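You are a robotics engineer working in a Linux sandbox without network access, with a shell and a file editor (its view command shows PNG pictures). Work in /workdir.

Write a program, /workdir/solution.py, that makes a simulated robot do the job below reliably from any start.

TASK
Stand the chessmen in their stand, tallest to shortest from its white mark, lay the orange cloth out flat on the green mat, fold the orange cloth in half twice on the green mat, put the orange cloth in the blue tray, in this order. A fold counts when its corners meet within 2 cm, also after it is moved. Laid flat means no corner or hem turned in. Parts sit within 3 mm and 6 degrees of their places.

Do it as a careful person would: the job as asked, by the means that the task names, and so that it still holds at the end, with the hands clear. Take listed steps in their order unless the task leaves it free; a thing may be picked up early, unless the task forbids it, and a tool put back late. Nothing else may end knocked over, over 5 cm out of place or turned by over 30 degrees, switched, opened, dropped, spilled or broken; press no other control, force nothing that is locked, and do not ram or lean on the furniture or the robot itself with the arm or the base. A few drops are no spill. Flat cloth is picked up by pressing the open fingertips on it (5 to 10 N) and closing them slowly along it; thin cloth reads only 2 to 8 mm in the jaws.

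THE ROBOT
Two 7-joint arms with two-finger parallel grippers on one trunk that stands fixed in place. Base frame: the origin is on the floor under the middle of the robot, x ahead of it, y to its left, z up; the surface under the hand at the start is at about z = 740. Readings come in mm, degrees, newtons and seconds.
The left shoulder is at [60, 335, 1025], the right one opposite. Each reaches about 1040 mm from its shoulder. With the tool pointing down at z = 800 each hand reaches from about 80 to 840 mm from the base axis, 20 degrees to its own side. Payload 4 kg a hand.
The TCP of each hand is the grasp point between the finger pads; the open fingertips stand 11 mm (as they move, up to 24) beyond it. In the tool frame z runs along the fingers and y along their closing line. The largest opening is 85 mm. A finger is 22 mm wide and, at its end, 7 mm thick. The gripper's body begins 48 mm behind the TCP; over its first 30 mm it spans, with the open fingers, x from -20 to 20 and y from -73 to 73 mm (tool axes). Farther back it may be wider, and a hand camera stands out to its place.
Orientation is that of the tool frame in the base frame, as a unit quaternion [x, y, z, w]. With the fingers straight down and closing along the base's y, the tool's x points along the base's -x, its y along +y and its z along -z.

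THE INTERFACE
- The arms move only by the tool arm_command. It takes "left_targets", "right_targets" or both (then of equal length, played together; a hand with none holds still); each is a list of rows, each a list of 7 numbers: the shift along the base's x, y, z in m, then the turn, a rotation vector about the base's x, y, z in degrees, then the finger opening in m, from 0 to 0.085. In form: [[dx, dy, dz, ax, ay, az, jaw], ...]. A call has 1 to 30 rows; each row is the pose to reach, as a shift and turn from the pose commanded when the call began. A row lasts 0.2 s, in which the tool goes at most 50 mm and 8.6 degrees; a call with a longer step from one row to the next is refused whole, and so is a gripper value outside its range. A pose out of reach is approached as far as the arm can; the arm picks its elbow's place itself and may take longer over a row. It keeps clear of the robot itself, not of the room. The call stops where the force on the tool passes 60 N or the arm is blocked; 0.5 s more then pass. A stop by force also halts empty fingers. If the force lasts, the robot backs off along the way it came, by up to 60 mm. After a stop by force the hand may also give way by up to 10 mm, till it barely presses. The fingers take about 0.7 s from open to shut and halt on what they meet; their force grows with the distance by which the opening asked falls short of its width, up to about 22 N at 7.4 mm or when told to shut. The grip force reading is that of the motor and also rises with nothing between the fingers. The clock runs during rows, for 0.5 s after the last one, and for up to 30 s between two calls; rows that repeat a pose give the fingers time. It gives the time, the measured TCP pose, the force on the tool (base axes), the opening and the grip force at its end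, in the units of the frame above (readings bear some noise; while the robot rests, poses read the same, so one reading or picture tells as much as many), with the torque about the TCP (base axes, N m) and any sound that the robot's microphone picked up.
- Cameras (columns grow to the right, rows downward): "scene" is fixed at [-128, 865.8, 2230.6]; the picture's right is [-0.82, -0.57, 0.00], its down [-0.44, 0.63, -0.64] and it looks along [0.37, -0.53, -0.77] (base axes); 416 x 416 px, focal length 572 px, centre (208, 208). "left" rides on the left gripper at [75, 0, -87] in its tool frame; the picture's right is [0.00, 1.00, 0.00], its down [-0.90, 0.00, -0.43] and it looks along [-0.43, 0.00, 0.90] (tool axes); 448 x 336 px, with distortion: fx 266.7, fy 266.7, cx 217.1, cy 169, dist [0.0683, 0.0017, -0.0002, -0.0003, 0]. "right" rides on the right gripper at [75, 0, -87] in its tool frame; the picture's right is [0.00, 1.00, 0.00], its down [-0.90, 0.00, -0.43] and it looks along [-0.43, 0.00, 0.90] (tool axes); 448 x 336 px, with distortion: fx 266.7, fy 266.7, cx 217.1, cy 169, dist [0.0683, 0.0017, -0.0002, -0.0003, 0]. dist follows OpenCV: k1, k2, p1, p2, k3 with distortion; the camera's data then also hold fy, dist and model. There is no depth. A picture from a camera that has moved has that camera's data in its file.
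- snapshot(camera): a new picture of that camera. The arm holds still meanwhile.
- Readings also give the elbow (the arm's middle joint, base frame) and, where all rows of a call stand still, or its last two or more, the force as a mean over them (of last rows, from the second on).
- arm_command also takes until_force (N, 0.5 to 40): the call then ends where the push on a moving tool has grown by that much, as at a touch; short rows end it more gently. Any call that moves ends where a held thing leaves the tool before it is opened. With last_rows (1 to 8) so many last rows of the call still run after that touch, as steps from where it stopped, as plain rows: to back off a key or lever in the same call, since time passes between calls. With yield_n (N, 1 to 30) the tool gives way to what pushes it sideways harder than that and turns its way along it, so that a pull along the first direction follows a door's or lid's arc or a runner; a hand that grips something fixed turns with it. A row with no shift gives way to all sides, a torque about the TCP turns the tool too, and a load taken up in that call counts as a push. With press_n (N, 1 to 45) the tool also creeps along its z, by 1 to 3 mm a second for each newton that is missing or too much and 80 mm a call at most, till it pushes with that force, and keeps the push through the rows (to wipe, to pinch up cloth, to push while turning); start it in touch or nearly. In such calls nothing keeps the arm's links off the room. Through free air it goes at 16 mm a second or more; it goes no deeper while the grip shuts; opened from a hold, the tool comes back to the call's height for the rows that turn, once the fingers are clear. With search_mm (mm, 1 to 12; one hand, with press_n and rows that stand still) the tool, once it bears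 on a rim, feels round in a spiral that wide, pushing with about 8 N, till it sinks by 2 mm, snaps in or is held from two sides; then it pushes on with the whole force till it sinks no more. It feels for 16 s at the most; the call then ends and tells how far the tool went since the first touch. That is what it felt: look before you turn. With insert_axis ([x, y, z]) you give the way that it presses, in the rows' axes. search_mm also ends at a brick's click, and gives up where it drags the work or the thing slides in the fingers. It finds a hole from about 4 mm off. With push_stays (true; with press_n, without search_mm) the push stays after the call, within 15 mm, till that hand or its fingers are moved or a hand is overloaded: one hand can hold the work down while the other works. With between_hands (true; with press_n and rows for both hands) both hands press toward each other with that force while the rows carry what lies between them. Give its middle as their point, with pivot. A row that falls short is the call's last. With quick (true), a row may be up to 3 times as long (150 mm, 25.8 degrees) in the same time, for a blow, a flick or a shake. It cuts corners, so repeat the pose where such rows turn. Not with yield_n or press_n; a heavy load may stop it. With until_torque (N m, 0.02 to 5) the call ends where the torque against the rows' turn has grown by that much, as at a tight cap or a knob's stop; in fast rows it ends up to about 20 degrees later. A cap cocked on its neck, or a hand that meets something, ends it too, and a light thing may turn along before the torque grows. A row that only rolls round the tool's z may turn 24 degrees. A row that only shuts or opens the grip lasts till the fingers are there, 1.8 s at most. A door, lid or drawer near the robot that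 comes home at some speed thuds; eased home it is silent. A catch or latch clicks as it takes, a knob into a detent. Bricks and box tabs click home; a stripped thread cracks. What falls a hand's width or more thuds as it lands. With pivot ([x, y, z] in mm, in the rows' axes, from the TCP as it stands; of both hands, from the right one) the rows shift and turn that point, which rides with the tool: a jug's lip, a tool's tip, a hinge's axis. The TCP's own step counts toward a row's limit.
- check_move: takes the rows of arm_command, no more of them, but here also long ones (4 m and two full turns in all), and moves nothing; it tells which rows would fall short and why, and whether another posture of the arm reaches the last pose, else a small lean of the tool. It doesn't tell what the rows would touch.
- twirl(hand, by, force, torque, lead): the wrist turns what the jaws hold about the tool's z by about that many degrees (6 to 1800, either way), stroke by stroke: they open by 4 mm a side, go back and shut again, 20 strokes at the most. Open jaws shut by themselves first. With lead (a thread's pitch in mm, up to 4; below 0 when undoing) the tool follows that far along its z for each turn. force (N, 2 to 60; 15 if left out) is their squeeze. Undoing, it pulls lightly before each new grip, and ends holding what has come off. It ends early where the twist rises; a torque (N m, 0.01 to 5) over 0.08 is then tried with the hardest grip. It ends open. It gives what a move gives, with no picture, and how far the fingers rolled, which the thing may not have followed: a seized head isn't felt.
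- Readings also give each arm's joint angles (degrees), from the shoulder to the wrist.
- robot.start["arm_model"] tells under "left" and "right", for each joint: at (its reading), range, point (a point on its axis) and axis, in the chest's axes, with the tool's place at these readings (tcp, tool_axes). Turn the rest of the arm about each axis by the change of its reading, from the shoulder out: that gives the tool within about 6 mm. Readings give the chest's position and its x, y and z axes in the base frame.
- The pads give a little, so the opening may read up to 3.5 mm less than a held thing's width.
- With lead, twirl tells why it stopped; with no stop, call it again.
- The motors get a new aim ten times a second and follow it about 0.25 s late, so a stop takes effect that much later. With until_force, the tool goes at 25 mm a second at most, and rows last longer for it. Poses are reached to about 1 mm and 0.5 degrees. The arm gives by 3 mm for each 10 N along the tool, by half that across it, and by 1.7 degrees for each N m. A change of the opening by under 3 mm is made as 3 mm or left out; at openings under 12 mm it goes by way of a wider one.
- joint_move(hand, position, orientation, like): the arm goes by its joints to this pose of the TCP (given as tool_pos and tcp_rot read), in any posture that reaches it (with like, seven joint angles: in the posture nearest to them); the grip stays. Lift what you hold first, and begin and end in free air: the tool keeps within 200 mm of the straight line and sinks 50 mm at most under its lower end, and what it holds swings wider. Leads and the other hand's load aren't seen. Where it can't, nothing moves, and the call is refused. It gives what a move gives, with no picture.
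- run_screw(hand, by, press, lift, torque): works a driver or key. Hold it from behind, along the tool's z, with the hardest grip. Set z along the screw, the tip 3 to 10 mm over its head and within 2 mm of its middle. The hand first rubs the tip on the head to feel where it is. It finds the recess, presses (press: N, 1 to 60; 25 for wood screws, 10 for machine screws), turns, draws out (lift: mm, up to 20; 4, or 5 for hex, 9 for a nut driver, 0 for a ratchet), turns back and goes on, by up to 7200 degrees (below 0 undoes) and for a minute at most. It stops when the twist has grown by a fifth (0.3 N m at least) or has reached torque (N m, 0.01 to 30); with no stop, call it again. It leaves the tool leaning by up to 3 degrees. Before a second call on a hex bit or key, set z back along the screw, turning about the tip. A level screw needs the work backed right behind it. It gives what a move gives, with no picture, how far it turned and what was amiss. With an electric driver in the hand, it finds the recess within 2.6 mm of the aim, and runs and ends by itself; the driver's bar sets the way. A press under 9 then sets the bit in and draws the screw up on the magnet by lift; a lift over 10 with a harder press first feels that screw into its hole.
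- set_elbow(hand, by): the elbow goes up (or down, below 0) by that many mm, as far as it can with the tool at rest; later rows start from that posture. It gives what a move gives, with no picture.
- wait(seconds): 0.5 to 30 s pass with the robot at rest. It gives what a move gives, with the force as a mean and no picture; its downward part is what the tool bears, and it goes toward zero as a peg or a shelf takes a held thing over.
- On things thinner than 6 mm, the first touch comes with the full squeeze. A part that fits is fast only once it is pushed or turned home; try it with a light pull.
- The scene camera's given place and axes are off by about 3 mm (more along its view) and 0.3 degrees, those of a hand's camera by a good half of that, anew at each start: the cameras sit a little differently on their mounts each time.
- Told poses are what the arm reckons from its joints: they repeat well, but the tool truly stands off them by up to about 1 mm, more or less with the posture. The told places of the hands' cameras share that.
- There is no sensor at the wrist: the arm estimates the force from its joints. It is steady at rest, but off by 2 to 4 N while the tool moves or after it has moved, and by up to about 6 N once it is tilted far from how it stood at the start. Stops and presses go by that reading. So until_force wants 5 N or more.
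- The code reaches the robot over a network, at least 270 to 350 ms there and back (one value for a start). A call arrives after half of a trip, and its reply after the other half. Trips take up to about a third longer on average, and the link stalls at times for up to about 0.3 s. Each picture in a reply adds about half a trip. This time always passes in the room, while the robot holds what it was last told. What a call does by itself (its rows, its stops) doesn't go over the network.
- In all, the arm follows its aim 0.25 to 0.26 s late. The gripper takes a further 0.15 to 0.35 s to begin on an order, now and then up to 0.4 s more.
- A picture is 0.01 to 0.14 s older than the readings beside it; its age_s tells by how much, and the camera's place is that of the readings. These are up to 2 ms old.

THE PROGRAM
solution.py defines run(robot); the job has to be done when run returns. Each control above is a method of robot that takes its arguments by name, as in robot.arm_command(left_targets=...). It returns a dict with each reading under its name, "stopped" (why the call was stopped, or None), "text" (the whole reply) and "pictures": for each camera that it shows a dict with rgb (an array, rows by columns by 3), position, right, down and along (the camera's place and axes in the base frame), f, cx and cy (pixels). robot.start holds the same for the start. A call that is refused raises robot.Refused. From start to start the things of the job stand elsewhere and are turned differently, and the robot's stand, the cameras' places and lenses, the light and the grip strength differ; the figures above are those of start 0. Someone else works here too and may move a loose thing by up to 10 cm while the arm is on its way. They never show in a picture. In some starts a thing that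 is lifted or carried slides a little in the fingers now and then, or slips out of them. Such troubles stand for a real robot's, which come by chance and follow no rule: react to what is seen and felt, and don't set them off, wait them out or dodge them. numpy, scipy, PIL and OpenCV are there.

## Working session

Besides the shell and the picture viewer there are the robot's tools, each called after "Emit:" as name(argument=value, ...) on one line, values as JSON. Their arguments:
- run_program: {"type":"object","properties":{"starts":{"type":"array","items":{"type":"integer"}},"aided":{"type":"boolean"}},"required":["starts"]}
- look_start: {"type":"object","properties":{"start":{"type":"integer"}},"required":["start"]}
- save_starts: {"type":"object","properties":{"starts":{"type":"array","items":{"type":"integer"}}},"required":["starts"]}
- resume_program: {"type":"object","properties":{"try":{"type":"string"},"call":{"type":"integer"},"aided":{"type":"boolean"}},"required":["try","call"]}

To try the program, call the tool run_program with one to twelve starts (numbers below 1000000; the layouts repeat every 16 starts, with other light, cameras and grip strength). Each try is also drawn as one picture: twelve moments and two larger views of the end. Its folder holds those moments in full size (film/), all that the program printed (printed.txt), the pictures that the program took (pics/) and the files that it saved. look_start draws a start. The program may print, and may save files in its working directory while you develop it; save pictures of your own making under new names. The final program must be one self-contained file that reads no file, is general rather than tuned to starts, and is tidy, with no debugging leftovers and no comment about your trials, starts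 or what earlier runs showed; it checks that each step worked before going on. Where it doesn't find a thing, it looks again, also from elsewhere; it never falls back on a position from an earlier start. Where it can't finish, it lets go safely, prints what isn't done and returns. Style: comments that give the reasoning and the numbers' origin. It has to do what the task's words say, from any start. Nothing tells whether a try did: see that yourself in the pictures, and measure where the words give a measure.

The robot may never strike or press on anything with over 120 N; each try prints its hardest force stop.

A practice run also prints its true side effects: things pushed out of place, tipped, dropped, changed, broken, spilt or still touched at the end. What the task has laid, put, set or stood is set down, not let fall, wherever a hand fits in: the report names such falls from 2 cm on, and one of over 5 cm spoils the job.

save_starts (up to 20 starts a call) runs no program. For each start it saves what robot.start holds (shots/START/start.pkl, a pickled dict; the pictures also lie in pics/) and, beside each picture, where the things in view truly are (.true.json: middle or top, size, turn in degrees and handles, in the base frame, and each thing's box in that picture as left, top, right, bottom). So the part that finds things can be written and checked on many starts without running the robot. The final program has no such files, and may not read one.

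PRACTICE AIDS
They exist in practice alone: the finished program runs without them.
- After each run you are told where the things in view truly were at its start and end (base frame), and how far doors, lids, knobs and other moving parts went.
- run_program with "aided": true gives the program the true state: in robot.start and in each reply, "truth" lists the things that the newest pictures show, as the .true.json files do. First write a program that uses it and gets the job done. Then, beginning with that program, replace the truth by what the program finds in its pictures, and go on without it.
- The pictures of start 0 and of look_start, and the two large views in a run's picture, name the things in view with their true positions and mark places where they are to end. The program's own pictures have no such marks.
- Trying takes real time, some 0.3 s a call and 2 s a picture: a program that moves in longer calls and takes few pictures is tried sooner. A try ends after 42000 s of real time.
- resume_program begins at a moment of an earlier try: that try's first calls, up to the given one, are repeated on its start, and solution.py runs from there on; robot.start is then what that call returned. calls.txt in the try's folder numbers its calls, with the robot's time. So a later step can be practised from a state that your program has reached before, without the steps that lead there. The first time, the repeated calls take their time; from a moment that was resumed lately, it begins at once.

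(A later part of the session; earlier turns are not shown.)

```bash
cd /workdir && cat dev/parts/50_chess.py
```

```text
# ---- Step 1: the chessmen

class Chess:
    """Stands the chessmen in their stand with the left hand, on whose side they are."""
    HAND = "left"
    JAW = 32.0                              # 6 mm of play on each side of a chessman
    CLEAR = TABLE + 108.0                   # over a king in the stand, by 16 mm
    # A hole leaves 1 mm of play. After a miss the aim is tried again a little off, mostly along the camera's view.
    PECKS = ((0, 0), (0, 0), (1.3, 0), (-1.3, 0), (0, 1.3), (0, -1.3))

    def __init__(self, station):
        self.at = station
        self.stand, self.row = None, [None] * len(ROW)

    # -- Where things are

    def hole(self, slot):
        """Where the sole of that place's chessman belongs."""
        return self.stand.out((HOLES[slot], 0.0, STAND_TOP - HOLE_DEPTH))

    def seated(self, slot):
        man = self.row[slot]
        return man is not None and man.tilt < 6.0 and norm(man.sole - self.hole(slot)) < 6.0

    def others(self, slot):
        return [man for other, man in enumerate(self.row) if man is not None and other != slot]

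    def obstacles(self, slot=None):
        top = np.moveaxis(np.mgrid[-130:131:10, -26:27:13, STAND_TOP:STAND_TOP + 1], 0, -1).reshape(-1, 3)
        return np.concatenate([leaflet_points(self.at.leaflet), self.stand.out(top),
                               *[man.rings.reshape(-1, 3) for man in self.others(slot)]])

    def ground(self, xy):
        on_stand = (np.abs(self.stand.within(xy)) < np.array(STAND_SIZE) / 2).all(axis=-1)
        return np.where(on_stand, STAND_TOP, self.at.ground(xy))

    def find_stand(self, turn):
        pictures = self.at.survey(self.HAND, turn)
        stand = find_stand(pictures, self.stand)
        if stand is None:
            raise LookAgain("the stand isn't in view")
        self.stand = stand
        return pictures

    def take_stock(self, turn):
        """Finds the stand and the chessmen in wide views, and tells the chessmen apart in close ones."""
        self.at.shift({self.HAND: [(0, 0, 0, OPEN)]})
        wide = self.find_stand(turn)
        if turn > 0 and None in self.row:       # one may have rolled across the mat
            wide += self.at.survey(self.HAND, turn, ((380, 60, 0), (560, 20, 0), (480, -140, 30)))
        self.row = [None] * len(ROW)
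        holes = [self.hole(slot) for slot in range(len(ROW))]
        fits = [fit_man(pawn, best_views(pawn, wide, ())) for pawn in (Man("pawn", hole) for hole in holes)]
        filled = [hole for hole, (pawn, _, share) in zip(holes, fits) if share > 0.3 and norm(pawn.sole - hole) < 10.0]
        loose = [np.append(xy, self.ground(xy)) for xy in find_standing(wide)
                 if self.may_be_man(xy) and min(norm(xy - hole[:2]) for hole in holes) > 14.0][:9]
        soles = filled + loose
        close = [self.look_at_slant(sole, soles) for sole in sorted(loose, key=lambda sole: sole[1])]
        close += [self.look_at_row(along) for along in (-170.0, -85.0, 0.0, 85.0, 170.0) if filled]
        self.row = name_standing(soles, close, holes)
        standing = self.others(None)
        for guess in find_lying(wide, standing, self.ground) if None in self.row else ():
            missing = [kind for kind, man in zip(ROW, self.row) if man is None]
            if missing and self.may_be_man(guess.middle[:2]):
                man, _, share = fit_lying(set(missing), guess, [Evidence(self.look_down(guess), guess, standing)])
                LOG("   lying", guess.middle, man.kind, man.middle, man.axis, share)
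                if share > 0.6:
                    self.row[[kind == man.kind and known is None for kind, known in zip(ROW, self.row)].index(True)] = man
        TRUE(self.at, "row", "brass", [m and (m.kind, m.middle, m.tilt) for m in self.row])

    def may_be_man(self, xy):
        """Leaves out the leaflet's prints, and the things on the next table, beyond the leaflet's far end."""
        beyond = self.at.leaflet is not None and self.at.leaflet.within(xy)[1] > LEAFLET_WIDTH / 2 + 100.0
        return not beyond and not self.at.on_leaflet(xy) and xy[1] > self.at.mat.middle[1] - MAT_SIZE / 2

    # -- Moving and looking

    def go(self, *way, **options):
        stopped = self.at.move(self.HAND, *way, **options)
        if stopped:
            raise LookAgain(stopped)

    def touch_down(self, pose):
        """Slowly down to that pose or to a light touch before it; gives the pose reached."""
        stopped = self.at.move(self.HAND, pose, step=2.0, until_force=6.0)
        if stopped and "left the tool" in stopped:
            raise LookAgain(stopped)
        return self.at.pose(self.HAND)

    def grip(self):
        self.at.shift({self.HAND: [(0, 0, 0, 0.0)] * 3})
        TRUE(self.at, "closed", "none")
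        if not 12.0 < self.at.width(self.HAND) < 24.0:
            raise LookAgain("no chessman is in the fingers")
        return self.at.pose(self.HAND)

    def let_go(self):
        """Opens, and draws back along the fingers."""
        self.at.shift({self.HAND: [(0, 0, 0, self.JAW)] * 2})
        now = self.at.pose(self.HAND)
        self.at.move(self.HAND, now.but(by=now.axes[:, 2] / now.axes[2, 2] * max(self.CLEAR - now.tips[2], 0.0)))

    def roomiest(self, poses, slot, cost):
        """The pose that keeps the hand clearest of all else; with 10 mm to spare, the one of least cost."""
        obstacles = self.obstacles(slot)
        return max(poses, key=lambda pose: min(clearance(pose, obstacles), 10.0) - max(strain(self.HAND, pose), 0.0) - cost(pose))

    def yaws(self, xy):
        return np.arange(*yaw_range(self.HAND, xy), 5.0)

    def look_at_slant(self, sole, soles):
        """Heights show best at a slant, from a side on which no other chessman is in line."""
        def in_line(pose):
            offsets = [Frame(sole[:2], pose.yaw).within(other) for other in soles if other is not sole]
            return sum(max(0.0, 30.0 - abs(side)) for ahead, side in offsets if abs(ahead) < 90) / 10 + abs(pose.yaw - 70) / 200

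        self.go(self.roomiest([Pose((0, 0, 0), yaw).with_tips(sole[:2] - toward(yaw) * 60.0, self.CLEAR)
                               for yaw in self.yaws(sole)[::2] if 0 < yaw < 135], None, in_line), rest=1)
        return self.at.look(self.HAND)

    def look_at_row(self, along):
        """A view from beside the stand. Views from beyond its ends show a lean that those from its middle don't."""
        camera = min((self.stand.out((along, side)) for side in (-110.0, 110.0)), key=lambda xy: xy[0])
        yaw = np.clip(heading(self.stand.out((0.5 * along, 0.0)) - camera), *yaw_range(self.HAND, camera))
        self.go(Pose((0, 0, 0), yaw).with_tips(camera + toward(yaw) * CAMERA_AT[0], self.CLEAR), rest=1)
        return self.at.look(self.HAND)

    def look_down(self, man):
        """A view of a lying chessman from the side and above, with the fingers well apart."""
        xy = man.middle[:2]
        self.go(self.roomiest([Pose((0, 0, 0), yaw).with_tips(xy + toward(yaw) * 35.0, self.CLEAR) for yaw in self.yaws(xy)[::2]],
                              None, lambda pose: abs(toward(pose.yaw) @ man.axis[:2]) + abs(pose.yaw - 60) / 200), rest=1)
        return self.at.look(self.HAND)

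    # -- Standing chessmen

    def pick(self, slot):
        """Takes a standing chessman by its collar and lifts it; gives how far its sole is below the TCP."""
        man = self.row[slot]

        def grasp(man, yaw):
            xy = man.at(0.6 * GRIP_AT[man.kind])[:2]
            return Pose((*xy, man.sole[2] + GRIP_AT[man.kind] + tip_length(18.0)), yaw, jaw=self.JAW)

        # One that leans has to lean along the gap between the fingers.
        pose = self.roomiest([grasp(man, yaw) for yaw in self.yaws(man.sole)], slot,
                             lambda pose: abs(pose.yaw - 80) / 100 + 80 * abs(across(toward(pose.yaw)) @ man.axis[:2]))
        self.go(pose.with_tips(pose.p[:2], self.CLEAR), rest=1)
        # Someone may have moved it meanwhile.
        man, _, share = fit_man(man, [Evidence(self.at.look(self.HAND), man, self.others(slot))])
        TRUE(self.at, "hover", man.kind, man.middle, share, pose.yaw, clearance(pose, self.obstacles(slot)))
        if share < 0.6 or norm(man.sole - self.row[slot].sole) > 9.0:
            raise LookAgain(f"the {man.kind} isn't where it was")
        pose = grasp(man, pose.yaw)
        self.go(pose.with_tips(pose.p[:2], self.CLEAR), pose, step=25.0, rest=1)
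        held = self.grip()
        depth = held.p[2] - man.sole[2]
        self.go(held.but(p=(*held.p[:2], self.CLEAR + depth)))
        return depth

    def over_hole(self, slot, depth, rise):
        """The pose that holds the sole so high over the hole's rim, turned to fit between the neighbours."""
        along = 90.0 + wrap(self.stand.turn - 90.0, 180.0)
        poses = [Pose(self.hole(slot) + UP * depth, yaw, jaw=self.JAW) for yaw in self.yaws(self.hole(slot))]
        pose = self.roomiest(poses, slot, lambda pose: abs(pose.yaw - along) / 100)
        return pose.but(by=UP * (HOLE_DEPTH + rise), jaw=0.0)

    def follow_stand(self, slot, depth):
        """Brings the carried chessman over its hole, after the stand if someone has moved that."""
        for turn in range(1, 4):
            self.go(self.over_hole(slot, depth, self.CLEAR - STAND_TOP), rest=1)
            stand, match = fit_stand(self.stand, [self.at.look(self.HAND)])
            TRUE(self.at, "above", ROW[slot], stand.middle, stand.turn, match)
            if match > 0.2:
                self.stand = stand
                return
            seated = [other for other in range(len(ROW)) if other != slot and self.seated(other)]
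            self.find_stand(turn)
            for other in seated:
                self.row[other] = Man(ROW[other], self.hole(other))

    def insert(self, slot, depth):
        """Lowers the carried chessman into its hole; tells whether it sank all the way."""
        over, rim = self.over_hole(slot, depth, 25.0), STAND_TOP + depth
        self.go(over.but(p=(*over.p[:2], self.CLEAR + depth)))
        for peck in self.PECKS:
            self.go(over, step=25.0, rest=2)
            picture, now = self.at.look(self.HAND), self.at.pose(self.HAND)
            offset = offset_to_hole(picture, now.p + now.axes[:, 2] * depth, self.hole(slot))
            TRUE(self.at, "over", ROW[slot], offset, now.yaw)
            if offset is None:
                return False
            aim = Frame(now.p[:2] + offset, now.yaw).out(peck)
            self.go(over.but(p=(*aim, rim + 6.0)), step=10.0, rest=2)
            sunk = rim - self.touch_down(over.but(p=(*aim, rim - HOLE_DEPTH - 3.0))).p[2]
            TRUE(self.at, "down", ROW[slot], sunk, peck)
            if sunk > HOLE_DEPTH - 1.1:
                return True
            self.go(over.but(p=(*aim, rim + 14.0)))
            if abs(sunk) > 2.5:             # neither on the rim nor home: it has slid or turned in the fingers
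                return False
        return False

    def free_places(self, slot):
        """Places on the mat with nothing near them, the nearest to the hand first."""
        places = self.at.mat.out(np.moveaxis(np.mgrid[-120:121:40, -120:121:40], 0, -1).reshape(-1, 2))
        things, hand = self.obstacles(slot)[:, :2], self.at.pose(self.HAND).p[:2]
        return sorted(places, key=lambda xy: norm(xy - hand) + 20 * max(0.0, 90.0 - np.linalg.norm(things - xy, axis=1).min()))

    def set_aside(self, slot, depth):
        """Stands the carried chessman on the mat."""
        xy, now = self.free_places(slot)[0], self.at.pose(self.HAND)
        above = Pose((*xy, self.CLEAR + depth), np.clip(now.yaw, *yaw_range(self.HAND, xy)), jaw=0.0)
        self.go(now.but(p=(*now.p[:2], above.p[2])), above, above.but(p=(*xy, MAT_TOP + depth + 14.0)))
        self.touch_down(above.but(p=(*xy, MAT_TOP + depth - 5.0)))
        self.let_go()
        self.row[slot] = Man(ROW[slot], (*xy, MAT_TOP))

    def seat(self, slot):
        for other, man in enumerate(self.row):
            in_the_way = other != slot and man is not None and norm(man.middle[:2] - self.hole(slot)[:2]) < 24.0
            if in_the_way or other == slot and 6.0 < man.tilt and not man.lies:     # on the mat it rights itself
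                self.stand_up(other)
                self.set_aside(other, self.pick(other))
        for _ in range(3):
            self.stand_up(slot)
            depth = self.pick(slot)
            try:
                self.follow_stand(slot, depth)
                if self.insert(slot, depth):
                    self.let_go()
                    self.row[slot] = Man(ROW[slot], self.hole(slot))
                    return
            finally:
                if self.at.jaw[self.HAND] == 0.0 and self.at.width(self.HAND) > 8.0:
                    self.set_aside(slot, depth)
        raise LookAgain(f"the {ROW[slot]} doesn't go into its hole")

    # -- Chessmen that have fallen over

    def raising(self, man, slot):
        """The poses to take a lying chessman at 45 degrees and to stand it down at 45 degrees the other way;
        None where there is no room for them. The camera is on the foot's side, where it stays off the table."""
        way, collar = unit(man.axis[:2]), man.at(COLLAR[man.kind])
        low, high = yaw_range(self.HAND, collar)
        yaw, ground = low + (heading(way) - low) % 360.0, float(self.at.ground(collar))
        # The pads' lowest corner, 8 mm from the fingertips' middle at this lean, goes right under the collar.
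        take = Pose((0, 0, 0), yaw, way * 45.0, 18.0).with_tips(collar[:2] - way * 8.0, ground + 1.5).but(jaw=self.JAW)
        put = take.but(lean=-take.lean, p=(0, 0, 0))
        put = put.but(p=np.append(collar[:2], ground) - put.axes @ take.axes.T @ (man.sole - take.p))
        level = abs(man.middle[2] - ground - LYING_AXIS) < 5.0 and abs(self.at.past_mat(collar)) > 20.0
        if not (level and low + 45.0 < yaw < high - 45.0):
            return None
        poses, obstacles = (take, take.but(lean=(0, 0)), put), self.obstacles(slot)
        if all(strain(self.HAND, pose.but(by=UP * rise)) < 0 and clearance(pose, obstacles) > 8.0
               for pose in poses for rise in (0.0, 100.0)):
            return take, put
        return None

    def carry_lying(self, slot):
        """Lays a lying chessman on the mat, turned so that there is room to raise it."""
        man = self.row[slot]
        grasps = [Pose((0, 0, 0), yaw + askew, jaw=self.JAW).with_tips(man.at(along)[:2], man.middle[2] - LYING_AXIS + 3.0)
                  for yaw in yaws_closing_along(self.HAND, man.middle, across(man.axis))
                  for askew in (0.0, -15.0, 15.0) for along in (COLLAR[man.kind], 8.0)]
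        grasp = self.roomiest(grasps, slot, lambda pose: grasps.index(pose) % 6 / 10)
        TRUE(self.at, "carry", man.kind, grasp.p, grasp.yaw, clearance(grasp, self.obstacles(slot)))
        self.go(grasp.with_tips(grasp.p[:2], self.CLEAR), grasp.but(by=UP * 22.0))
        self.go(self.touch_down(grasp).but(by=UP))
        held = self.grip()
        # The jaws have squared it, so it now lies along the tool.
        foot_first = toward(held.yaw) @ man.axis[:2] > 0
        for xy in self.free_places(slot):
            for yaw in sorted(self.yaws(xy)[::3], key=lambda yaw: abs(yaw - held.yaw)):
                way = toward(yaw) * (1 if foot_first else -1)
                laid = Man(man.kind, (*(xy - way * norm((grasp.p - man.sole)[:2])), MAT_TOP + LYING_AXIS), (*way, 0.0))
                if all(self.raising(Man(man.kind, laid.sole, (*toward(heading(way) + roll), 0.0)), slot) for roll in (-15, 15)):
                    down = held.but(yaw=yaw, jaw=18.0).with_tips(xy, MAT_TOP).but(jaw=0.0)
                    self.go(held.with_tips(held.p[:2], self.CLEAR + 10.0), down.with_tips(xy, self.CLEAR + 10.0), down.but(by=UP * 14.0))
                    self.touch_down(down)
                    self.let_go()
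                    self.row[slot] = laid
                    return
        raise LookAgain(f"there is no room to raise the {man.kind}")

    def stand_up(self, slot):
        for _ in range(3):
            man = self.row[slot]
            if not man.lies:
                return
            man, _, share = fit_lying([man.kind], man, [Evidence(self.look_down(man), man, self.others(slot))])
            TRUE(self.at, "lies", man.kind, man.middle, man.axis, share)
            if share < 0.6:
                raise LookAgain(f"the {man.kind} isn't where it lay")
            self.row[slot], poses = man, self.raising(man, slot)
            if poses is None:
                self.carry_lying(slot)
                continue
            take, put = poses
            self.go(take.but(by=UP * 105.0), take.but(by=UP * 22.0))
            self.go(self.touch_down(take).but(by=UP * 0.5))
            self.grip()
            take, put = take.but(jaw=0.0), put.but(jaw=0.0)
            self.go(take.but(by=UP * 70.0), put.but(by=UP * 40.0), put.but(by=UP * 12.0), step=25.0)
            TRUE(self.at, "raised", man.kind)
            self.touch_down(put.but(by=-UP * 6.0))
            TRUE(self.at, "put", man.kind, self.at.pose(self.HAND).p[2] - put.p[2])
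            self.let_go()
            xy = man.at(COLLAR[man.kind])[:2]
            self.row[slot] = Man(man.kind, (*xy, self.at.ground(xy)))
        if self.row[slot].lies:
            raise LookAgain(f"the {ROW[slot]} still lies")

    def run(self):
        """Each turn begins with a fresh look, so the last one checks the finished row."""
        for turn in range(16):
            try:
                self.take_stock(turn)
                left = [slot for slot in range(len(ROW)) if not self.seated(slot)]
                if not left:
                    return
                # Fallen ones come last, when the others are out of the way.
                for slot in sorted((slot for slot in left if self.row[slot]), key=lambda slot: self.row[slot].lies):
                    self.seat(slot)
            except LookAgain as why:
                TRUE(self.at, "LOOK AGAIN %s" % why, "brass")
                self.let_go()
        raise GiveUp("the chessmen aren't all in their stand")
```

```bash
cd /workdir && cat dev/parts/30_chess_sight.py; cat dev/lg.sh; ls runs | tail -30
```

```text
# ---- The chessmen and their stand (mm, measured on the set)

STAND_SIZE, STAND_TOP = (260.0, 52.0), TABLE + 20.0
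HOLES, HOLE_RADIUS, HOLE_DEPTH = (np.arange(6) - 2.5) * 42.0, 10.3, 8.0
MARK_AT = (121.0, 18.0)                     # the white mark lies in a corner of the top
SOLE_RADIUS = 9.2
FOOT = [(0, 8.9), (9.3, 9.6), (12.5, 7.9), (13, 8.1), (19.5, 5.9)]
PROFILES = {                                # (height, radius) from the sole up, as the outline shows in a picture
    "king": FOOT + [(44.5, 3.8), (48.5, 8.4), (49.5, 5.4), (65, 8.5), (68, 2.6), (71, 1.6), (76, 2.7), (80, 1.0)],
    "queen": FOOT + [(43, 3.7), (44.8, 8.3), (47, 5.6), (62, 9.2), (62.5, 1.6), (65.5, 3.1), (69, 0.6)],
    "bishop": FOOT + [(35, 4.6), (36, 8.4), (41, 5.0), (43, 6.9), (50, 5.6), (57.8, 1.6), (60, 0.6)],
    "rook": FOOT + [(33.8, 5.7), (38.8, 9.1), (50, 8.4)],
    "pawn": FOOT + [(24, 3.6), (26, 8.4), (29.5, 2.6), (32, 5.5), (35, 6.3), (38, 5.3), (42, 1.1)],
}
GRIP_AT = {"king": 42, "queen": 38, "bishop": 28, "rook": 28, "pawn": 22}      # fingertips just under the collar
COLLAR = {"king": 50, "queen": 46, "bishop": 37, "rook": 42, "pawn": 27}       # a wide place near the weight's middle
LYING_AXIS = 9.0                            # how high the axis of a lying chessman is
ROW = ("king", "queen", "bishop", "rook", "pawn", "pawn")       # tallest to shortest
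UP = np.array([0.0, 0.0, 1.0])
RING = np.array([toward(angle) for angle in range(0, 360, 20)])


def height(kind):
    return PROFILES[kind][-1][0]


def stand_match(stand, pictures):
    """How sharply the pictures show the stand's outline and the rims of its holes, if it lies so."""
    total, count = 0.0, 0.0
    rims = (np.column_stack([HOLES, 0 * HOLES])[:, None] + RING * HOLE_RADIUS).reshape(-1, 2)
    rims, rim_ways = np.column_stack([rims, np.full(len(rims), STAND_TOP)]), np.tile(RING, (len(HOLES), 1))
    for picture in pictures:
        camera, edges, edge_ways = stand.within(picture.position), [], []
        for way, half, half_along in [((s, 0), STAND_SIZE[0] / 2, STAND_SIZE[1] / 2) for s in (-1, 1)] + \
                                     [((0, s), STAND_SIZE[1] / 2, STAND_SIZE[0] / 2) for s in (-1, 1)]:
            # A side that faces the camera shows its wall, so the outline is that wall's foot.
            z = TABLE if camera @ way > half else STAND_TOP
            for t in np.arange(4 - half_along, half_along - 3, 4.0):
                edges.append((*(np.array(way) * half + across(way) * t), z))
                edge_ways.append(way)
        # Wood is redder than the holes' felt even in a sheen, and has less blue than the table.
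        for points, ways, weights in ((rims, rim_ways, (1.0, 0.0, -0.55)),
                                      (np.array(edges), np.array(edge_ways), (0.0, 0.3, 0.7))):
            step = np.column_stack([ways, np.zeros(len(ways))]) * 1.2
            rgb, free = picture.sample(stand.out(np.array([points - step, points + step])), picture.soft, picture.free)
            level = np.log(np.maximum(rgb @ weights, 0.0) + 10.0)
            seen = free.min(axis=0) * (1 - brass(rgb).max(axis=0))
            total, count = total + (np.clip(level[1] - level[0], -0.2, 0.6) * seen).sum(), count + seen.sum()
    return total / (count + 20.0)


def fit_stand(stand, pictures):
    """The stand's frame near a guess, and how sharply it shows."""
    found, match = climb(lambda v: stand_match(Frame(v[:2], v[2]), pictures),
                         (*stand.middle, stand.turn), (1.6, 1.6, 0.8))
    return Frame(found[:2], found[2]), match


def find_stand(pictures, before=None):
    """The stand's frame with its first axis running away from the white mark, or None.
    Where the king hides the mark, the stand as it was seen before tells which end that is."""
    grid = Grid(*WORK_AREA, 3.0)
    rough, match = find_rectangle(grid.mean(pictures, walnut, STAND_TOP), grid, STAND_SIZE,
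                                  np.arange(0.0, 180.0, 3.0))
    if match < 0.4:
        return None
    # Chessmen in it blur the rough place along its length.
    guesses = [Frame(rough.out((along, 0.0)), rough.turn) for along in (-14.0, -7.0, 0.0, 7.0, 14.0)] + [before or rough]
    stand, match = max((fit_stand(guess, pictures) for guess in guesses), key=lambda fit: fit[1])
    corners = np.array([[(end * MARK_AT[0] + t, side * MARK_AT[1], STAND_TOP) for t in (-3, 0, 3)]
                        for end in (-1, 1) for side in (-1, 1)])
    light, seen = 0.0, 1e-3
    for picture in pictures:
        rgb, free = picture.sample(stand.out(corners), picture.soft, picture.free)
        light, seen = light + (rgb[..., 2] * free).sum(axis=1), seen + free.sum(axis=1)
    ends = (light / seen).reshape(2, 2).max(axis=1)
    LOG("   stand", match, ends)
    if match > 0.1 and ends.max() > max(100.0, 1.4 * ends.min()):
        return Frame(stand.middle, stand.turn + 180.0 * np.argmax(ends))
    if match > 0.1 and before is not None:
        return Frame(stand.middle, before.turn + wrap(stand.turn - before.turn, 180.0))
    return None


def fit_ring(picture, level, seen, middle, radius, span):
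    """The middle of the level circle whose arc toward the camera has the most level inside and the least outside,
    and that contrast."""
    first = heading(picture.position - middle) - span / 2
    ways = np.array([(*toward(first + angle), 0.0) for angle in np.linspace(0.0, span, 22)])

    def contrast(xy):
        ring = np.array([*xy, middle[2]]) + ways * radius
        values, free = picture.sample(np.array([ring - ways, ring + ways]), level, seen)
        return ((values[0] - values[1]) * free.min(axis=0)).sum() / (free.min(axis=0).sum() + 2.0)

    return climb(contrast, middle[:2], (1.6, 1.6), halvings=4)


def offset_to_hole(picture, sole, hole):
    """How far a carried chessman's sole has to go to be over a hole just below it; None if either isn't there.
    Both lie on nearly one ray, so the error of the camera's mounting drops out of the difference."""
    r, g, b = np.moveaxis(picture.rgb, -1, 0)
    past_brass = picture.free * (cv2.dilate(picture.brass, np.ones((5, 5), np.uint8)) < 0.5)
    rim, rim_contrast = fit_ring(picture, 0.55 * b - r, past_brass, (*hole[:2], STAND_TOP), HOLE_RADIUS, 220.0)
    foot, foot_contrast = max((fit_ring(picture, np.minimum(g - b, 30.0), np.ones_like(r), sole + shift, SOLE_RADIUS, 160.0)
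                               for shift in np.outer((-3, 0, 3), unit((picture.position - sole) * (1, 1, 0)))),
                              key=lambda fit: fit[1])
    LOG("    rings", rim - hole[:2], foot - sole[:2], rim_contrast, foot_contrast)
    return rim - foot if min(rim_contrast, foot_contrast) > 7.0 else None


class Man:
    """A chessman: its kind, the middle of its sole and the way from there to its top."""

    def __init__(self, kind, sole, axis=UP):
        self.kind, self.sole, self.axis = kind, np.array(sole, float), unit(axis)

    @classmethod
    def around(cls, kind, middle, axis):
        return cls(kind, middle - unit(axis) * height(kind) / 2, axis)

    def at(self, along):
        return self.sole + self.axis * along

    @property
    def middle(self):
        return self.at(height(self.kind) / 2)

    @property
    def tilt(self):
        return math.degrees(math.acos(np.clip(self.axis[2], -1.0, 1.0)))

    @property
    def lies(self):
        return self.tilt > 45.0

    @property
    def rings(self):
        """A ring of points at each height of its profile."""
        first = unit(np.cross(self.axis, (1.0, 0.3, 0.4)))
        along, radius = np.array(PROFILES[self.kind]).T[:, :, None, None]
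        return self.sole + along * self.axis + radius * (RING @ [first, np.cross(self.axis, first)])

    def covers(self, picture, corner, zoom, size):
        """Its outline, filled, in a zoomed part of a picture."""
        mask = np.zeros(size, np.uint8)
        rings = np.round(((picture.pixels(self.rings) - corner + 0.5) * zoom - 0.5) * 16).astype(np.int32)
        for lower, upper in zip(rings, rings[1:]):
            cv2.fillConvexPoly(mask, cv2.convexHull(np.concatenate([lower, upper])), 1, shift=4)
        return mask


class Evidence:
    """What one picture says about brass around a chessman: 1 for it, -1 against, 0 where the view is blocked."""
    ZOOM = 3

    def __init__(self, picture, man, others=()):
        self.picture = picture
        king = Man.around("king", man.middle, man.axis) if man.lies else Man("king", man.sole, man.axis)
        rings = picture.pixels(king.rings).reshape(-1, 2)
        size = np.array(picture.free.shape[::-1])
        self.low = np.clip(rings.min(axis=0) - 25, 0, size - 2).astype(int)
        high = np.clip(rings.max(axis=0) + 25, self.low + 2, size).astype(int)
        window = np.s_[self.low[1]:high[1], self.low[0]:high[0]]
        self.votes = cv2.resize((2 * picture.brass[window] - 1) * picture.free[window], None,
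                                fx=self.ZOOM, fy=self.ZOOM)
        for other in others:
            self.votes[cv2.dilate(self.shape(other), np.ones((9, 9), np.uint8)) > 0] = 0

    def shape(self, man):
        return man.covers(self.picture, self.low, self.ZOOM, self.votes.shape)

    def count(self, man):
        """The sum of the votes within its outline, and their number, in pixels."""
        votes = self.votes[self.shape(man) > 0]
        return np.array([votes.sum(), np.count_nonzero(votes)]) / self.ZOOM ** 2

    def fit(self, man, about=None):
        """The chessman shifted, and turned about that axis, to where the picture shows it; its votes and their number."""
        def moved(values):
            axis = man.axis if about is None else Rotation.from_rotvec(about * values[2], degrees=True).apply(man.axis)
            return Man.around(man.kind, man.middle + (*values[:2], 0.0), axis)

        steps = (2.0, 2.0) if about is None else (2.0, 2.0, 5.0)
        found = moved(climb(lambda values: self.count(moved(values))[0], np.zeros(len(steps)), steps)[0])
        return found, *self.count(found)


def fit_man(man, evidence):
    """The chessman where the pictures show it, the votes for it, and their share (up to 1).
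    Each picture gets its own small shift, so that the camera's mounting doesn't count against a kind."""
    men, votes, counts = zip(*[e.fit(man, UP if man.lies else None) for e in evidence])
    found = Man.around(man.kind, np.average([m.middle for m in men], 0, np.maximum(votes, 1.0)),
                       np.average([m.axis for m in men], 0, np.maximum(votes, 1.0)))
    return found, sum(votes), sum(votes) / (sum(counts) + 30.0)


def fit_lying(kinds, guess, evidence):
    """The best fit of those kinds, lying either way round along the guess."""
    return max((fit_man(Man.around(kind, guess.middle, guess.axis * way), evidence) for kind in kinds for way in (1, -1)),
               key=lambda fit: fit[1])


def fit_kinds(sole, evidence):
    """Each kind's fit at that place. One that has caught on a hole's rim leans by about 15 degrees."""
    def most(fit):
        return max(fit.values(), key=lambda found: found[1])

    fit = {kind: fit_man(Man(kind, sole), evidence) for kind in PROFILES}
    if sole[2] > MAT_TOP and most(fit)[2] > 0.4:
        leaning = max(({kind: fit_man(Man(kind, sole, (*toward(way) * 0.27, 1.0)), evidence) for kind in PROFILES}
                       for way in range(0, 360, 45)), key=lambda fit: most(fit)[1])
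        LOG("   lean", most(leaning)[1] / most(fit)[1])
        if most(leaning)[1] > 1.03 * most(fit)[1]:
            fit = leaning
    return fit, most(fit)


def best_views(man, pictures, others, count=4):
    evidence = [Evidence(picture, man, others) for picture in pictures]
    return sorted(evidence, key=lambda e: -e.count(man)[1])[:count]


def find_standing(pictures):
    """Places on the table where every view shows an upright of brass on a ground that isn't; the clearest first."""
    grid = Grid(*WORK_AREA, 2.0)
    ring = np.float32(np.abs(np.hypot(*np.mgrid[-11:12, -11:12]) - 9.5) < 1.5)
    worst, total, views = np.ones(grid.xy.shape[:2]), 0.0, 0.0
    for picture in pictures:
        levels = np.array([picture.sample(grid.at(TABLE + z), picture.brass, picture.free) for z in (2, 8, 16, 26, 36)])
        seen = levels[:, 1].min(axis=0) > 0.9
        upright = cv2.blur(levels[:, 0].mean(axis=0), (5, 5)) - cv2.filter2D(levels[0, 0], -1, ring / ring.sum())
        worst, total, views = np.where(seen, np.minimum(worst, upright), worst), total + upright * seen, views + seen
    score = np.where(views >= 2, (worst + total / np.maximum(views, 1)) / 2, 0.0)
    cells = np.argwhere((score > 0.4) & (score == ndimage.maximum_filter(score, 13)))
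    return [grid.place(cell) for cell in sorted(cells, key=lambda cell: -score[tuple(cell)])]


def find_lying(pictures, standing, ground):
    """Rough guesses for the long patches of brass that the standing chessmen don't account for.
    Only what lies at the height asked falls on one place in all views."""
    grid = Grid(*WORK_AREA, 2.0)
    points = np.dstack([grid.xy, ground(grid.xy) + LYING_AXIS])
    total, views = 0.0, 0.0
    for picture in pictures:
        hidden = sum(man.covers(picture, 0.0, 1, picture.free.shape) for man in standing) + 0 * picture.free
        share, free = picture.sample(points, picture.brass, picture.free * (cv2.dilate(hidden, np.ones((5, 5))) == 0))
        total, views = total + share * (free > 0.9), views + (free > 0.9)
    labels, count = ndimage.label(ndimage.binary_closing((views >= 2) & (total > 0.62 * views)))
    guesses = []
    for label in range(1, count + 1):
        xy = grid.xy[labels == label]
        if 180 < len(xy) * grid.step ** 2 < 2600:                   # from half a pawn to two kings
            axis = np.linalg.eigh(np.cov(xy.T))[1][:, 1]
            along = (xy - xy.mean(axis=0)) @ axis
            middle = xy.mean(axis=0) + axis * (along.min() + along.max()) / 2
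            guesses.append(Man.around("bishop", np.append(middle, ground(middle) + LYING_AXIS), np.append(axis, 0.0)))
    return guesses


def name_standing(soles, pictures, holes):
    """The standing chessmen in the row's order, each at the place whose outlines suit it best, or None."""
    fits = []
    for sole in soles:
        # A guess on top of another one can't hide it.
        others = [Man("queen", other) for other in soles if norm(other - sole) > 17.0]
        fit, (man, _, share) = fit_kinds(sole, best_views(Man("king", sole), pictures, others))
        LOG("   guess", sole, man.kind, man.sole, "share", share, "tilt", man.tilt, np.array([f[1] for f in fit.values()]) - max(f[1] for f in fit.values()))
        new = all(norm((man.sole - known[man.kind][0].sole)[:2]) > 15.0 for known in fits)
        if new and share > 0.72 and norm(man.sole - sole) < 12.0:
            fits.append(fit)
    # The distance from the hole only tells the two pawns apart.
    votes = np.array([[fit[kind][1] - min(norm(fit[kind][0].sole - hole), 30.0) / 30 for fit in fits]
                      for kind, hole in zip(ROW, holes)]).reshape(len(ROW), -1)
    row = [None] * len(ROW)
    for slot, index in zip(*optimize.linear_sum_assignment(-votes)):
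        row[slot] = fits[index][ROW[slot]][0]
    return row
#!/bin/bash
# lg.sh [run glob] [pattern]: the newest run's log without the plain moves
d=${1:-$(ls -d /workdir/runs/* | tail -1)}
grep -v "^  go t" $d/log.txt | grep -E "${2:-.}" | cut -c1-${W:-250}
069_start58
070_start58
071_start58
072_start58
073_start58
074_start58
075_start58
076_start58
077_start58
078_start58
079_start58
080_start58
081_start58
082_start58
083_start58
084_start58
085_start58
086_start64
086_start65
086_start66
086_start67
086_start68
086_start69
086_start70
086_start71
086_start73
086_start74
086_start77
086_start79
087_start58
```

```bash
cd /workdir && grep -v "^  go t" runs/086_start71/log.txt | grep -vE "^    >|   stand|rings|   lean" | cut -d'|' -f1 | cut -c1-230 | head -130
```

```text
mat [[510. -79.5] 0.00] leaflet [[688. 224.] 0.00]
 stand 0.27 [183.4 44.6]
 guess [338. 298. 740.] rook [336.9 300.6 740. ] share 0.88 tilt 0.00 [-954.2 -805.9 -253.4 0. -929.6]
 guess [478. 284. 740.] pawn [479.8 284. 740. ] share 0.89 tilt 0.00 [-1120.3 -1159.9 -371.2 -618.9 0. ]
 guess [518. 134. 740.] pawn [520.2 132.2 740. ] share 0.91 tilt 0.00 [-1885.5 -1847.8 -671.2 -1074.9 0. ]
 guess [386. 126. 740.] bishop [388.5 123.7 740. ] share 0.90 tilt 0.00 [-1971.6 -1658.9 0. -465.7 -916.7]
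 guess [460. 176. 740.] king [460.4 177.6 740. ] share 0.89 tilt 0.00 [0. -198.5 -1498.4 -1291.1 -2236. ]
 guess [510. 408. 740.] queen [510.4 409.8 740. ] share 0.89 tilt 0.00 [-106.7 0. -406. -345.7 -688.4]
row brass t62 [490.5 351. 858.8] w85.0 [[king [460.4 177.6 780. ] 0.00] [queen [510.4 409.8 774.5] 0.00] [bishop [388.5 123.7 770. ] 0.00] [rook [336.9 300.6 765. ] 0.00] [pawn [520.2 132.2 761. ] 0.00] [pawn [479.8 284. 761. ] 0.
hover king t65 [459.9 176.6 871.3] w31.5 [459.9 177.1 780. ] 0.92 80.54 43.18 
closed none t70 [460.6 179.3 805.6] w17.1 
LOOK AGAIN stopped in row 3 (left hand): the held thing left the tool; the commanded pose is now the measured one brass t72 [460.4 178.5 913.8] w0.0 
 > stopped in row 3 (left hand): the held thing left the tool; the commanded pose is now the measured one
 stand 0.28 [171.5 45.2]
 guess [338. 298. 740.] rook [337.1 300.3 740. ] share 0.91 tilt 0.00 [-1076.8 -871.5 -326.9 0. -1259.8]
 guess [480. 284. 740.] pawn [479.9 283.9 740. ] share 0.90 tilt 0.00 [-1915.8 -1885.4 -768.8 -1136.4 0. ]
 guess [518. 134. 740.] pawn [520.1 132.3 740. ] share 0.91 tilt 0.00 [-2806.2 -2717.7 -811.6 -1387.2 0. ]
 guess [386. 126. 740.] bishop [388.5 123.4 740. ] share 0.92 tilt 0.00 [-2658.7 -2272.7 0. -583.2 -1242.1]
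 guess [510. 412. 740.] queen [510.4 409.7 740. ] share 0.89 tilt 0.00 [-98. 0. -411. -346.1 -696. ]
 guess [470. 188. 740.] pawn [471.2 189.1 740. ] share 0.39 tilt 0.00 [-2093.5 -2065.6 -772.8 -1037.8 0. ]
 guess [500. 230. 740.] pawn [494.7 221.3 740. ] share 0.23 tilt 0.00 [-2055.8 -1924.7 -759.3 -1003.1 0. ]
 lying [488.6 213.3 749. ] king [489.4 213. 749. ] [0.6 0.8 0. ] 0.87
row brass t118 [458.7 232.5 859. ] w85.0 [[king [489.4 213. 749. ] 90.00] [queen [510.4 409.7 774.5] 0.00] [bishop [388.5 123.4 770. ] 0.00] [rook [337.1 300.3 765. ] 0.00] [pawn [479.9 283.9 761. ] 0.00] [pawn [520.1 132.3 761. ]
hover queen t121 [510.5 410.3 870.3] w31.8 [510.2 409.5 774.5] 0.94 81.42 89.67 
closed none t126 [511.2 409.3 802.2] w17.8 
LOOK AGAIN stopped in row 5 (left hand): the held thing left the tool; the commanded pose is now the measured one brass t130 [596.2 259.8 910.4] w0.0 
 > heard: thud
 > stopped in row 5 (left hand): the held thing left the tool; the commanded pose is now the measured one
 stand 0.29 [180.9 46.3]
 guess [520. 134. 740.] pawn [520. 132.4 740. ] share 0.92 tilt 0.00 [-2642.1 -2539.6 -806.4 -1381.2 0. ]
 guess [386. 126. 740.] bishop [388.4 123.4 740. ] share 0.92 tilt 0.00 [-2671.1 -2272.4 0. -597.3 -1245. ]
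 guess [478. 284. 740.] pawn [480. 284.4 740. ] share 0.89 tilt 0.00 [-1696.3 -1544.4 -760.6 -1064.1 0. ]
 guess [338. 300. 740.] rook [336.9 300.2 740. ] share 0.91 tilt 0.00 [-1192. -971.2 -325.7 0. -1284.5]
 guess [470. 188. 740.] pawn [471.1 189.3 740. ] share 0.38 tilt 0.00 [-2112.3 -2077.5 -779.8 -1046.7 0. ]
 guess [456. 534. 740.] pawn [457.5 539. 740. ] share 0.56 tilt 0.00 [-69.9 -76.7 -55.5 -71.2 0. ]
 guess [500. 230. 740.] pawn [495.3 223.9 740. ] share 0.22 tilt 0.00 [-2069.2 -1935.1 -753.9 -993.5 0. ]
 lying [488. 212.4 749. ] king [489.5 213.4 749. ] [0.6 0.8 0. ] 0.89
row brass t179 [459.8 231.3 858.8] w85.0 [[king [489.5 213.4 749. ] 90.00] None [bishop [388.4 123.4 770. ] 0.00] [rook [336.9 300.2 765. ] 0.00] [pawn [520. 132.4 761. ] 0.00] [pawn [480. 284.4 761. ] 0.00]] 
hover bishop t182 [387.7 124.2 871.1] w32.5 [388.6 123.4 770. ] 0.87 79.20 73.56 
closed none t187 [388.8 122.6 792.2] w16.4 
above bishop t191 [630.3 254.2 899.8] w16.4 [631.8 274.8] 82.60 0.26 
over bishop t194 [629.2 253.6 836.8] w16.4 [-0.1 0.3] 84.09 
down bishop t199 [629.9 253.9 804.2] w16.4 8.00 [0 0] 
hover rook t205 [337.2 300.1 870.5] w31.8 [337.4 300. 765. ] 0.90 79.85 111.21 
closed none t210 [336.8 299. 791.5] w18.5 
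above rook t214 [634.4 294.9 899.3] w18.5 [632. 275.] 82.50 0.26 
over rook t217 [635. 295.5 836.3] w18.5 [-0.6 -0.3] 82.78 
down rook t221 [634.2 294.9 817.6] w18.9 -6.10 [0 0] 
hover rook t232 [589.5 40.4 870.8] w31.8 [589.5 41.5 769. ] 0.97 77.94 67.26 
closed none t237 [590. 41.1 795.9] w18.9 
LOOK AGAIN stopped in row 3 (left hand): the held thing left the tool; the commanded pose is now the measured one brass t238 [590.1 41.5 900.9] w0.0 
 > stopped in row 3 (left hand): the held thing left the tool; the commanded pose is now the measured one
 stand 0.26 [176.5 46.2]
 lean 0.84
 guess [628.9 254.3 752. ] bishop [631.5 254.3 752. ] share 0.89 tilt 0.00 [-1798.1 -1398.7 0. -362.5 -743.5]
 guess [478. 284. 740.] pawn [479.5 284.3 740. ] share 0.92 tilt 0.00 [-2468.3 -2274. -870.1 -1270.1 0. ]
 guess [518. 132. 740.] pawn [519.8 131.9 740. ] share 0.93 tilt 0.00 [-3622.3 -3525. -1072.8 -1879.2 0. ]
 guess [592. 42. 744.] rook [589.4 41.2 744. ] share 0.96 tilt 0.00 [-1264.9 -953.6 -476.6 0. -1693.1]
 guess [470. 188. 740.] pawn [471.7 188.7 740. ] share 0.45 tilt 0.00 [-2293.6 -2161.1 -755.4 -1015.2 0. ]
 guess [500. 230. 740.] pawn [497.7 224.4 740. ] share 0.36 tilt 0.00 [-1918.1 -1806.9 -542.7 -866.9 0. ]
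 guess [456. 534. 740.] pawn [458. 539.2 740. ] share 0.56 tilt 0.00 [-63.9 -70.5 -57.2 -70.2 0. ]
 lying [487.8 212.7 749. ] king [489.3 213.2 749. ] [0.6 0.8 0. ] 0.88
row brass t308 [458.8 231.7 859.2] w85.0 [[king [489.3 213.2 749. ] 90.00] None [bishop [631.5 254.3 782. ] 0.00] [rook [589.4 41.2 769. ] 0.00] [pawn [479.5 284.3 761. ] 0.00] [pawn [519.8 131.9 761. ] 0.00]] 
hover rook t312 [589.1 41.4 870.4] w32.5 [588.9 41.2 769. ] 0.97 77.97 67.81 
closed none t316 [588.8 41.3 796.3] w18.9 
above rook t320 [634. 295.8 899.9] w18.9 [631.3 274.9] 82.70 0.26 
over rook t324 [633.5 296.8 836.2] w18.9 [0.1 -0.5] 82.94 
down rook t329 [633.8 296.2 804.5] w18.9 7.80 [0 0] 
hover pawn t334 [479.8 284.4 870.9] w31.5 [479.5 283.3 761. ] 0.89 80.11 29.01 
closed none t338 [479. 282.9 785.5] w16.8 
above pawn t342 [639.8 337.1 893.4] w16.8 [631.3 274.9] 82.60 0.24 
over pawn t346 [639.2 338.3 830.4] w16.8 [0.7 -0. ] 82.71 
down pawn t351 [640.4 337.5 797.7] w16.8 7.80 [0 0] 
hover pawn t358 [519.7 132. 871.8] w31.8 [519.8 132.6 761. ] 0.89 78.17 39.99 
closed none t362 [519.3 132.8 785.9] w16.8 
above pawn t366 [644.8 379. 892.9] w16.8 [631.5 275.3] 82.60 0.24 
over pawn t370 [645.4 378.9 831. ] w16.8 [-0.2 1.1] 81.24 
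down pawn t375 [645.2 379.6 798.9] w16.8 7.00 [0 0] 
lies king t381 [459.9 232.6 859.1] w85.0 [489.3 213.2 749. ] [0.6 0.8 0. ] 0.87 
closed none t392 [500.5 228.9 766.8] w16.8 
raised king t396 [485.4 207. 810.2] w16.8 
put king t398 [484.6 206.9 799.9] w16.8 1.02 
hover king t404 [496. 221.8 870.6] w31.8 [494.4 221. 780. ] 0.91 82.35 81.46 
closed none t409 [494.1 221.2 806. ] w17.5 
above king t412 [617.5 171.3 913.3] w17.5 [631.7 275.5] 82.80 0.28 
over king t416 [618.2 171.8 851. ] w17.1 [0. 0.] 80.18 
down king t421 [619. 171.1 817.9] w17.1 8.10 [0 0] 
 stand 0.25 [120.6 45.5]
 lean 0.78
 guess [618.3 171. 752. ] queen [621.7 169.7 752. ] share 0.91 tilt 0.00 [-36.6 0. -875.6 -774.4 -1659.3]
 lean 0.85
 guess [628.9 254.3 752. ] bishop [631.5 254.3 752. ] share 0.90 tilt 0.00 [-1731.7 -1432.1 0. -358.2 -695.4]
 lean 0.85
 guess [634.3 296. 752. ] rook [635.5 297.1 752. ] share 0.86 tilt 0.00 [-1273.8 -1014.8 -216.4 0. -746.9]
 lean 0.96
 guess [639.6 337.7 752. ] pawn [642.3 337.1 752. ] share 0.92 tilt 0.00 [-1096.8 -1099.5 -427.3 -604.3 0. ]
 lean 0.83
 guess [645. 379.3 752. ] pawn [647.4 379.2 752. ] share 0.87 tilt 0.00 [-1994. -1491.7 -598.9 -867.6 0. ]
row brass t461 [615.5 479.4 858.5] w85.0 [None [queen [621.7 169.7 786.5] 0.00] [bishop [631.5 254.3 782. ] 0.00] [rook [635.5 297.1 777. ] 0.00] [pawn [642.3 337.1 773. ] 0.00] [pawn [647.4 379.2 773. ] 0.00]] 
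hover queen t473 [622. 169. 870.8] w32.5 [618.7 172.4 786.5] 0.96 80.60 30.88 
closed none t478 [618.6 172.7 814.2] w17.1 
above queen t480 [623.7 213. 910.5] w17.1 [630.8 275. ] 83.00 0.27 
over queen t484 [623.1 212.4 847.3] w17.1 [0.7 3.4] 84.73 
down queen t488 [624.4 215.2 823.4] w17.1 -1.20 [0 0] 
over queen t491 [622.7 211.9 847.1] w17.1 [1. 3.] 84.81 
down queen t496 [624.4 214.6 815.5] w17.1 6.70 [0 0] 
hover queen t508 [590.5 40.2 870.3] w32.5 [590. 40.2 778.5] 0.97 77.94 70.88 
closed none t512 [589.8 40. 805.9] w17.1 
above queen t516 [623.2 212.5 910.1] w17.1 [630.8 275. ] 83.00 0.27 
over queen t519 [622.7 211.9 846.9] w17.1 [0.1 1.4] 84.81 
down queen t524 [623.3 213.2 813.6] w17.1 8.30 [0 0] 
 stand 0.31 [182.5 46.6]
 lean 0.82
 guess [623.5 212.7 752. ] king [624.9 212.9 752. ] share 0.90 tilt 0.00 [0. -77.6 -876.7 -739.2 -1444.3]
 lean 0.85
 guess [629. 254.3 752. ] bishop [630.9 254.5 752. ] share 0.89 tilt 0.00 [-1777.8 -1386.1 0. -358.3 -719. ]
 lean 0.86
 guess [634.4 295.9 752. ] rook [635.5 297. 752. ] share 0.86 tilt 0.00 [-1257.2 -1002.8 -202. 0. -726.3]
 lean 0.96
 guess [639.9 337.6 752. ] pawn [642. 337.1 752. ] share 0.92 tilt 0.00 [-1127.4 -1119.5 -433.8 -620.9 0. ]
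 lean 0.83
 guess [645.4 379.2 752. ] pawn [647.3 379.1 752. ] share 0.87 tilt 0.00 [-1942.7 -1628.8 -592.8 -856.5 0. ]
 guess [456. 534. 740.] pawn [458. 539.2 740. ] share 0.57 tilt 0.00 [-58.9 -65.9 -54.4 -68. 0. ]
row brass t572 [616.3 479.4 858.8] w85.0 [[king [624.9 212.9 792. ] 0.00] None [bishop [630.9 254.5 782. ] 0.00] [rook [635.5 297. 777. ] 0.00] [pawn [642. 337.1 773. ] 0.00] [pawn [647.3 379.1 773. ] 0.00]] 
hover king t584 [625.1 211.6 871.4] w31.8 [623.2 212.7 792. ] 0.94 79.81 23.64 
closed none t588 [622.8 213.2 817.7] w17.1 
above king t592 [617.6 171.2 914. ] w17.1 [630.7 275.3] 82.50 0.27 
over king t596 [616.8 171. 850.9] w17.1 [0.2 1.4] 80.76 
down king t601 [617.5 172.4 817.6] w17.1 8.10 [0 0] 
 stand 0.30 [147.6 43.7]
```

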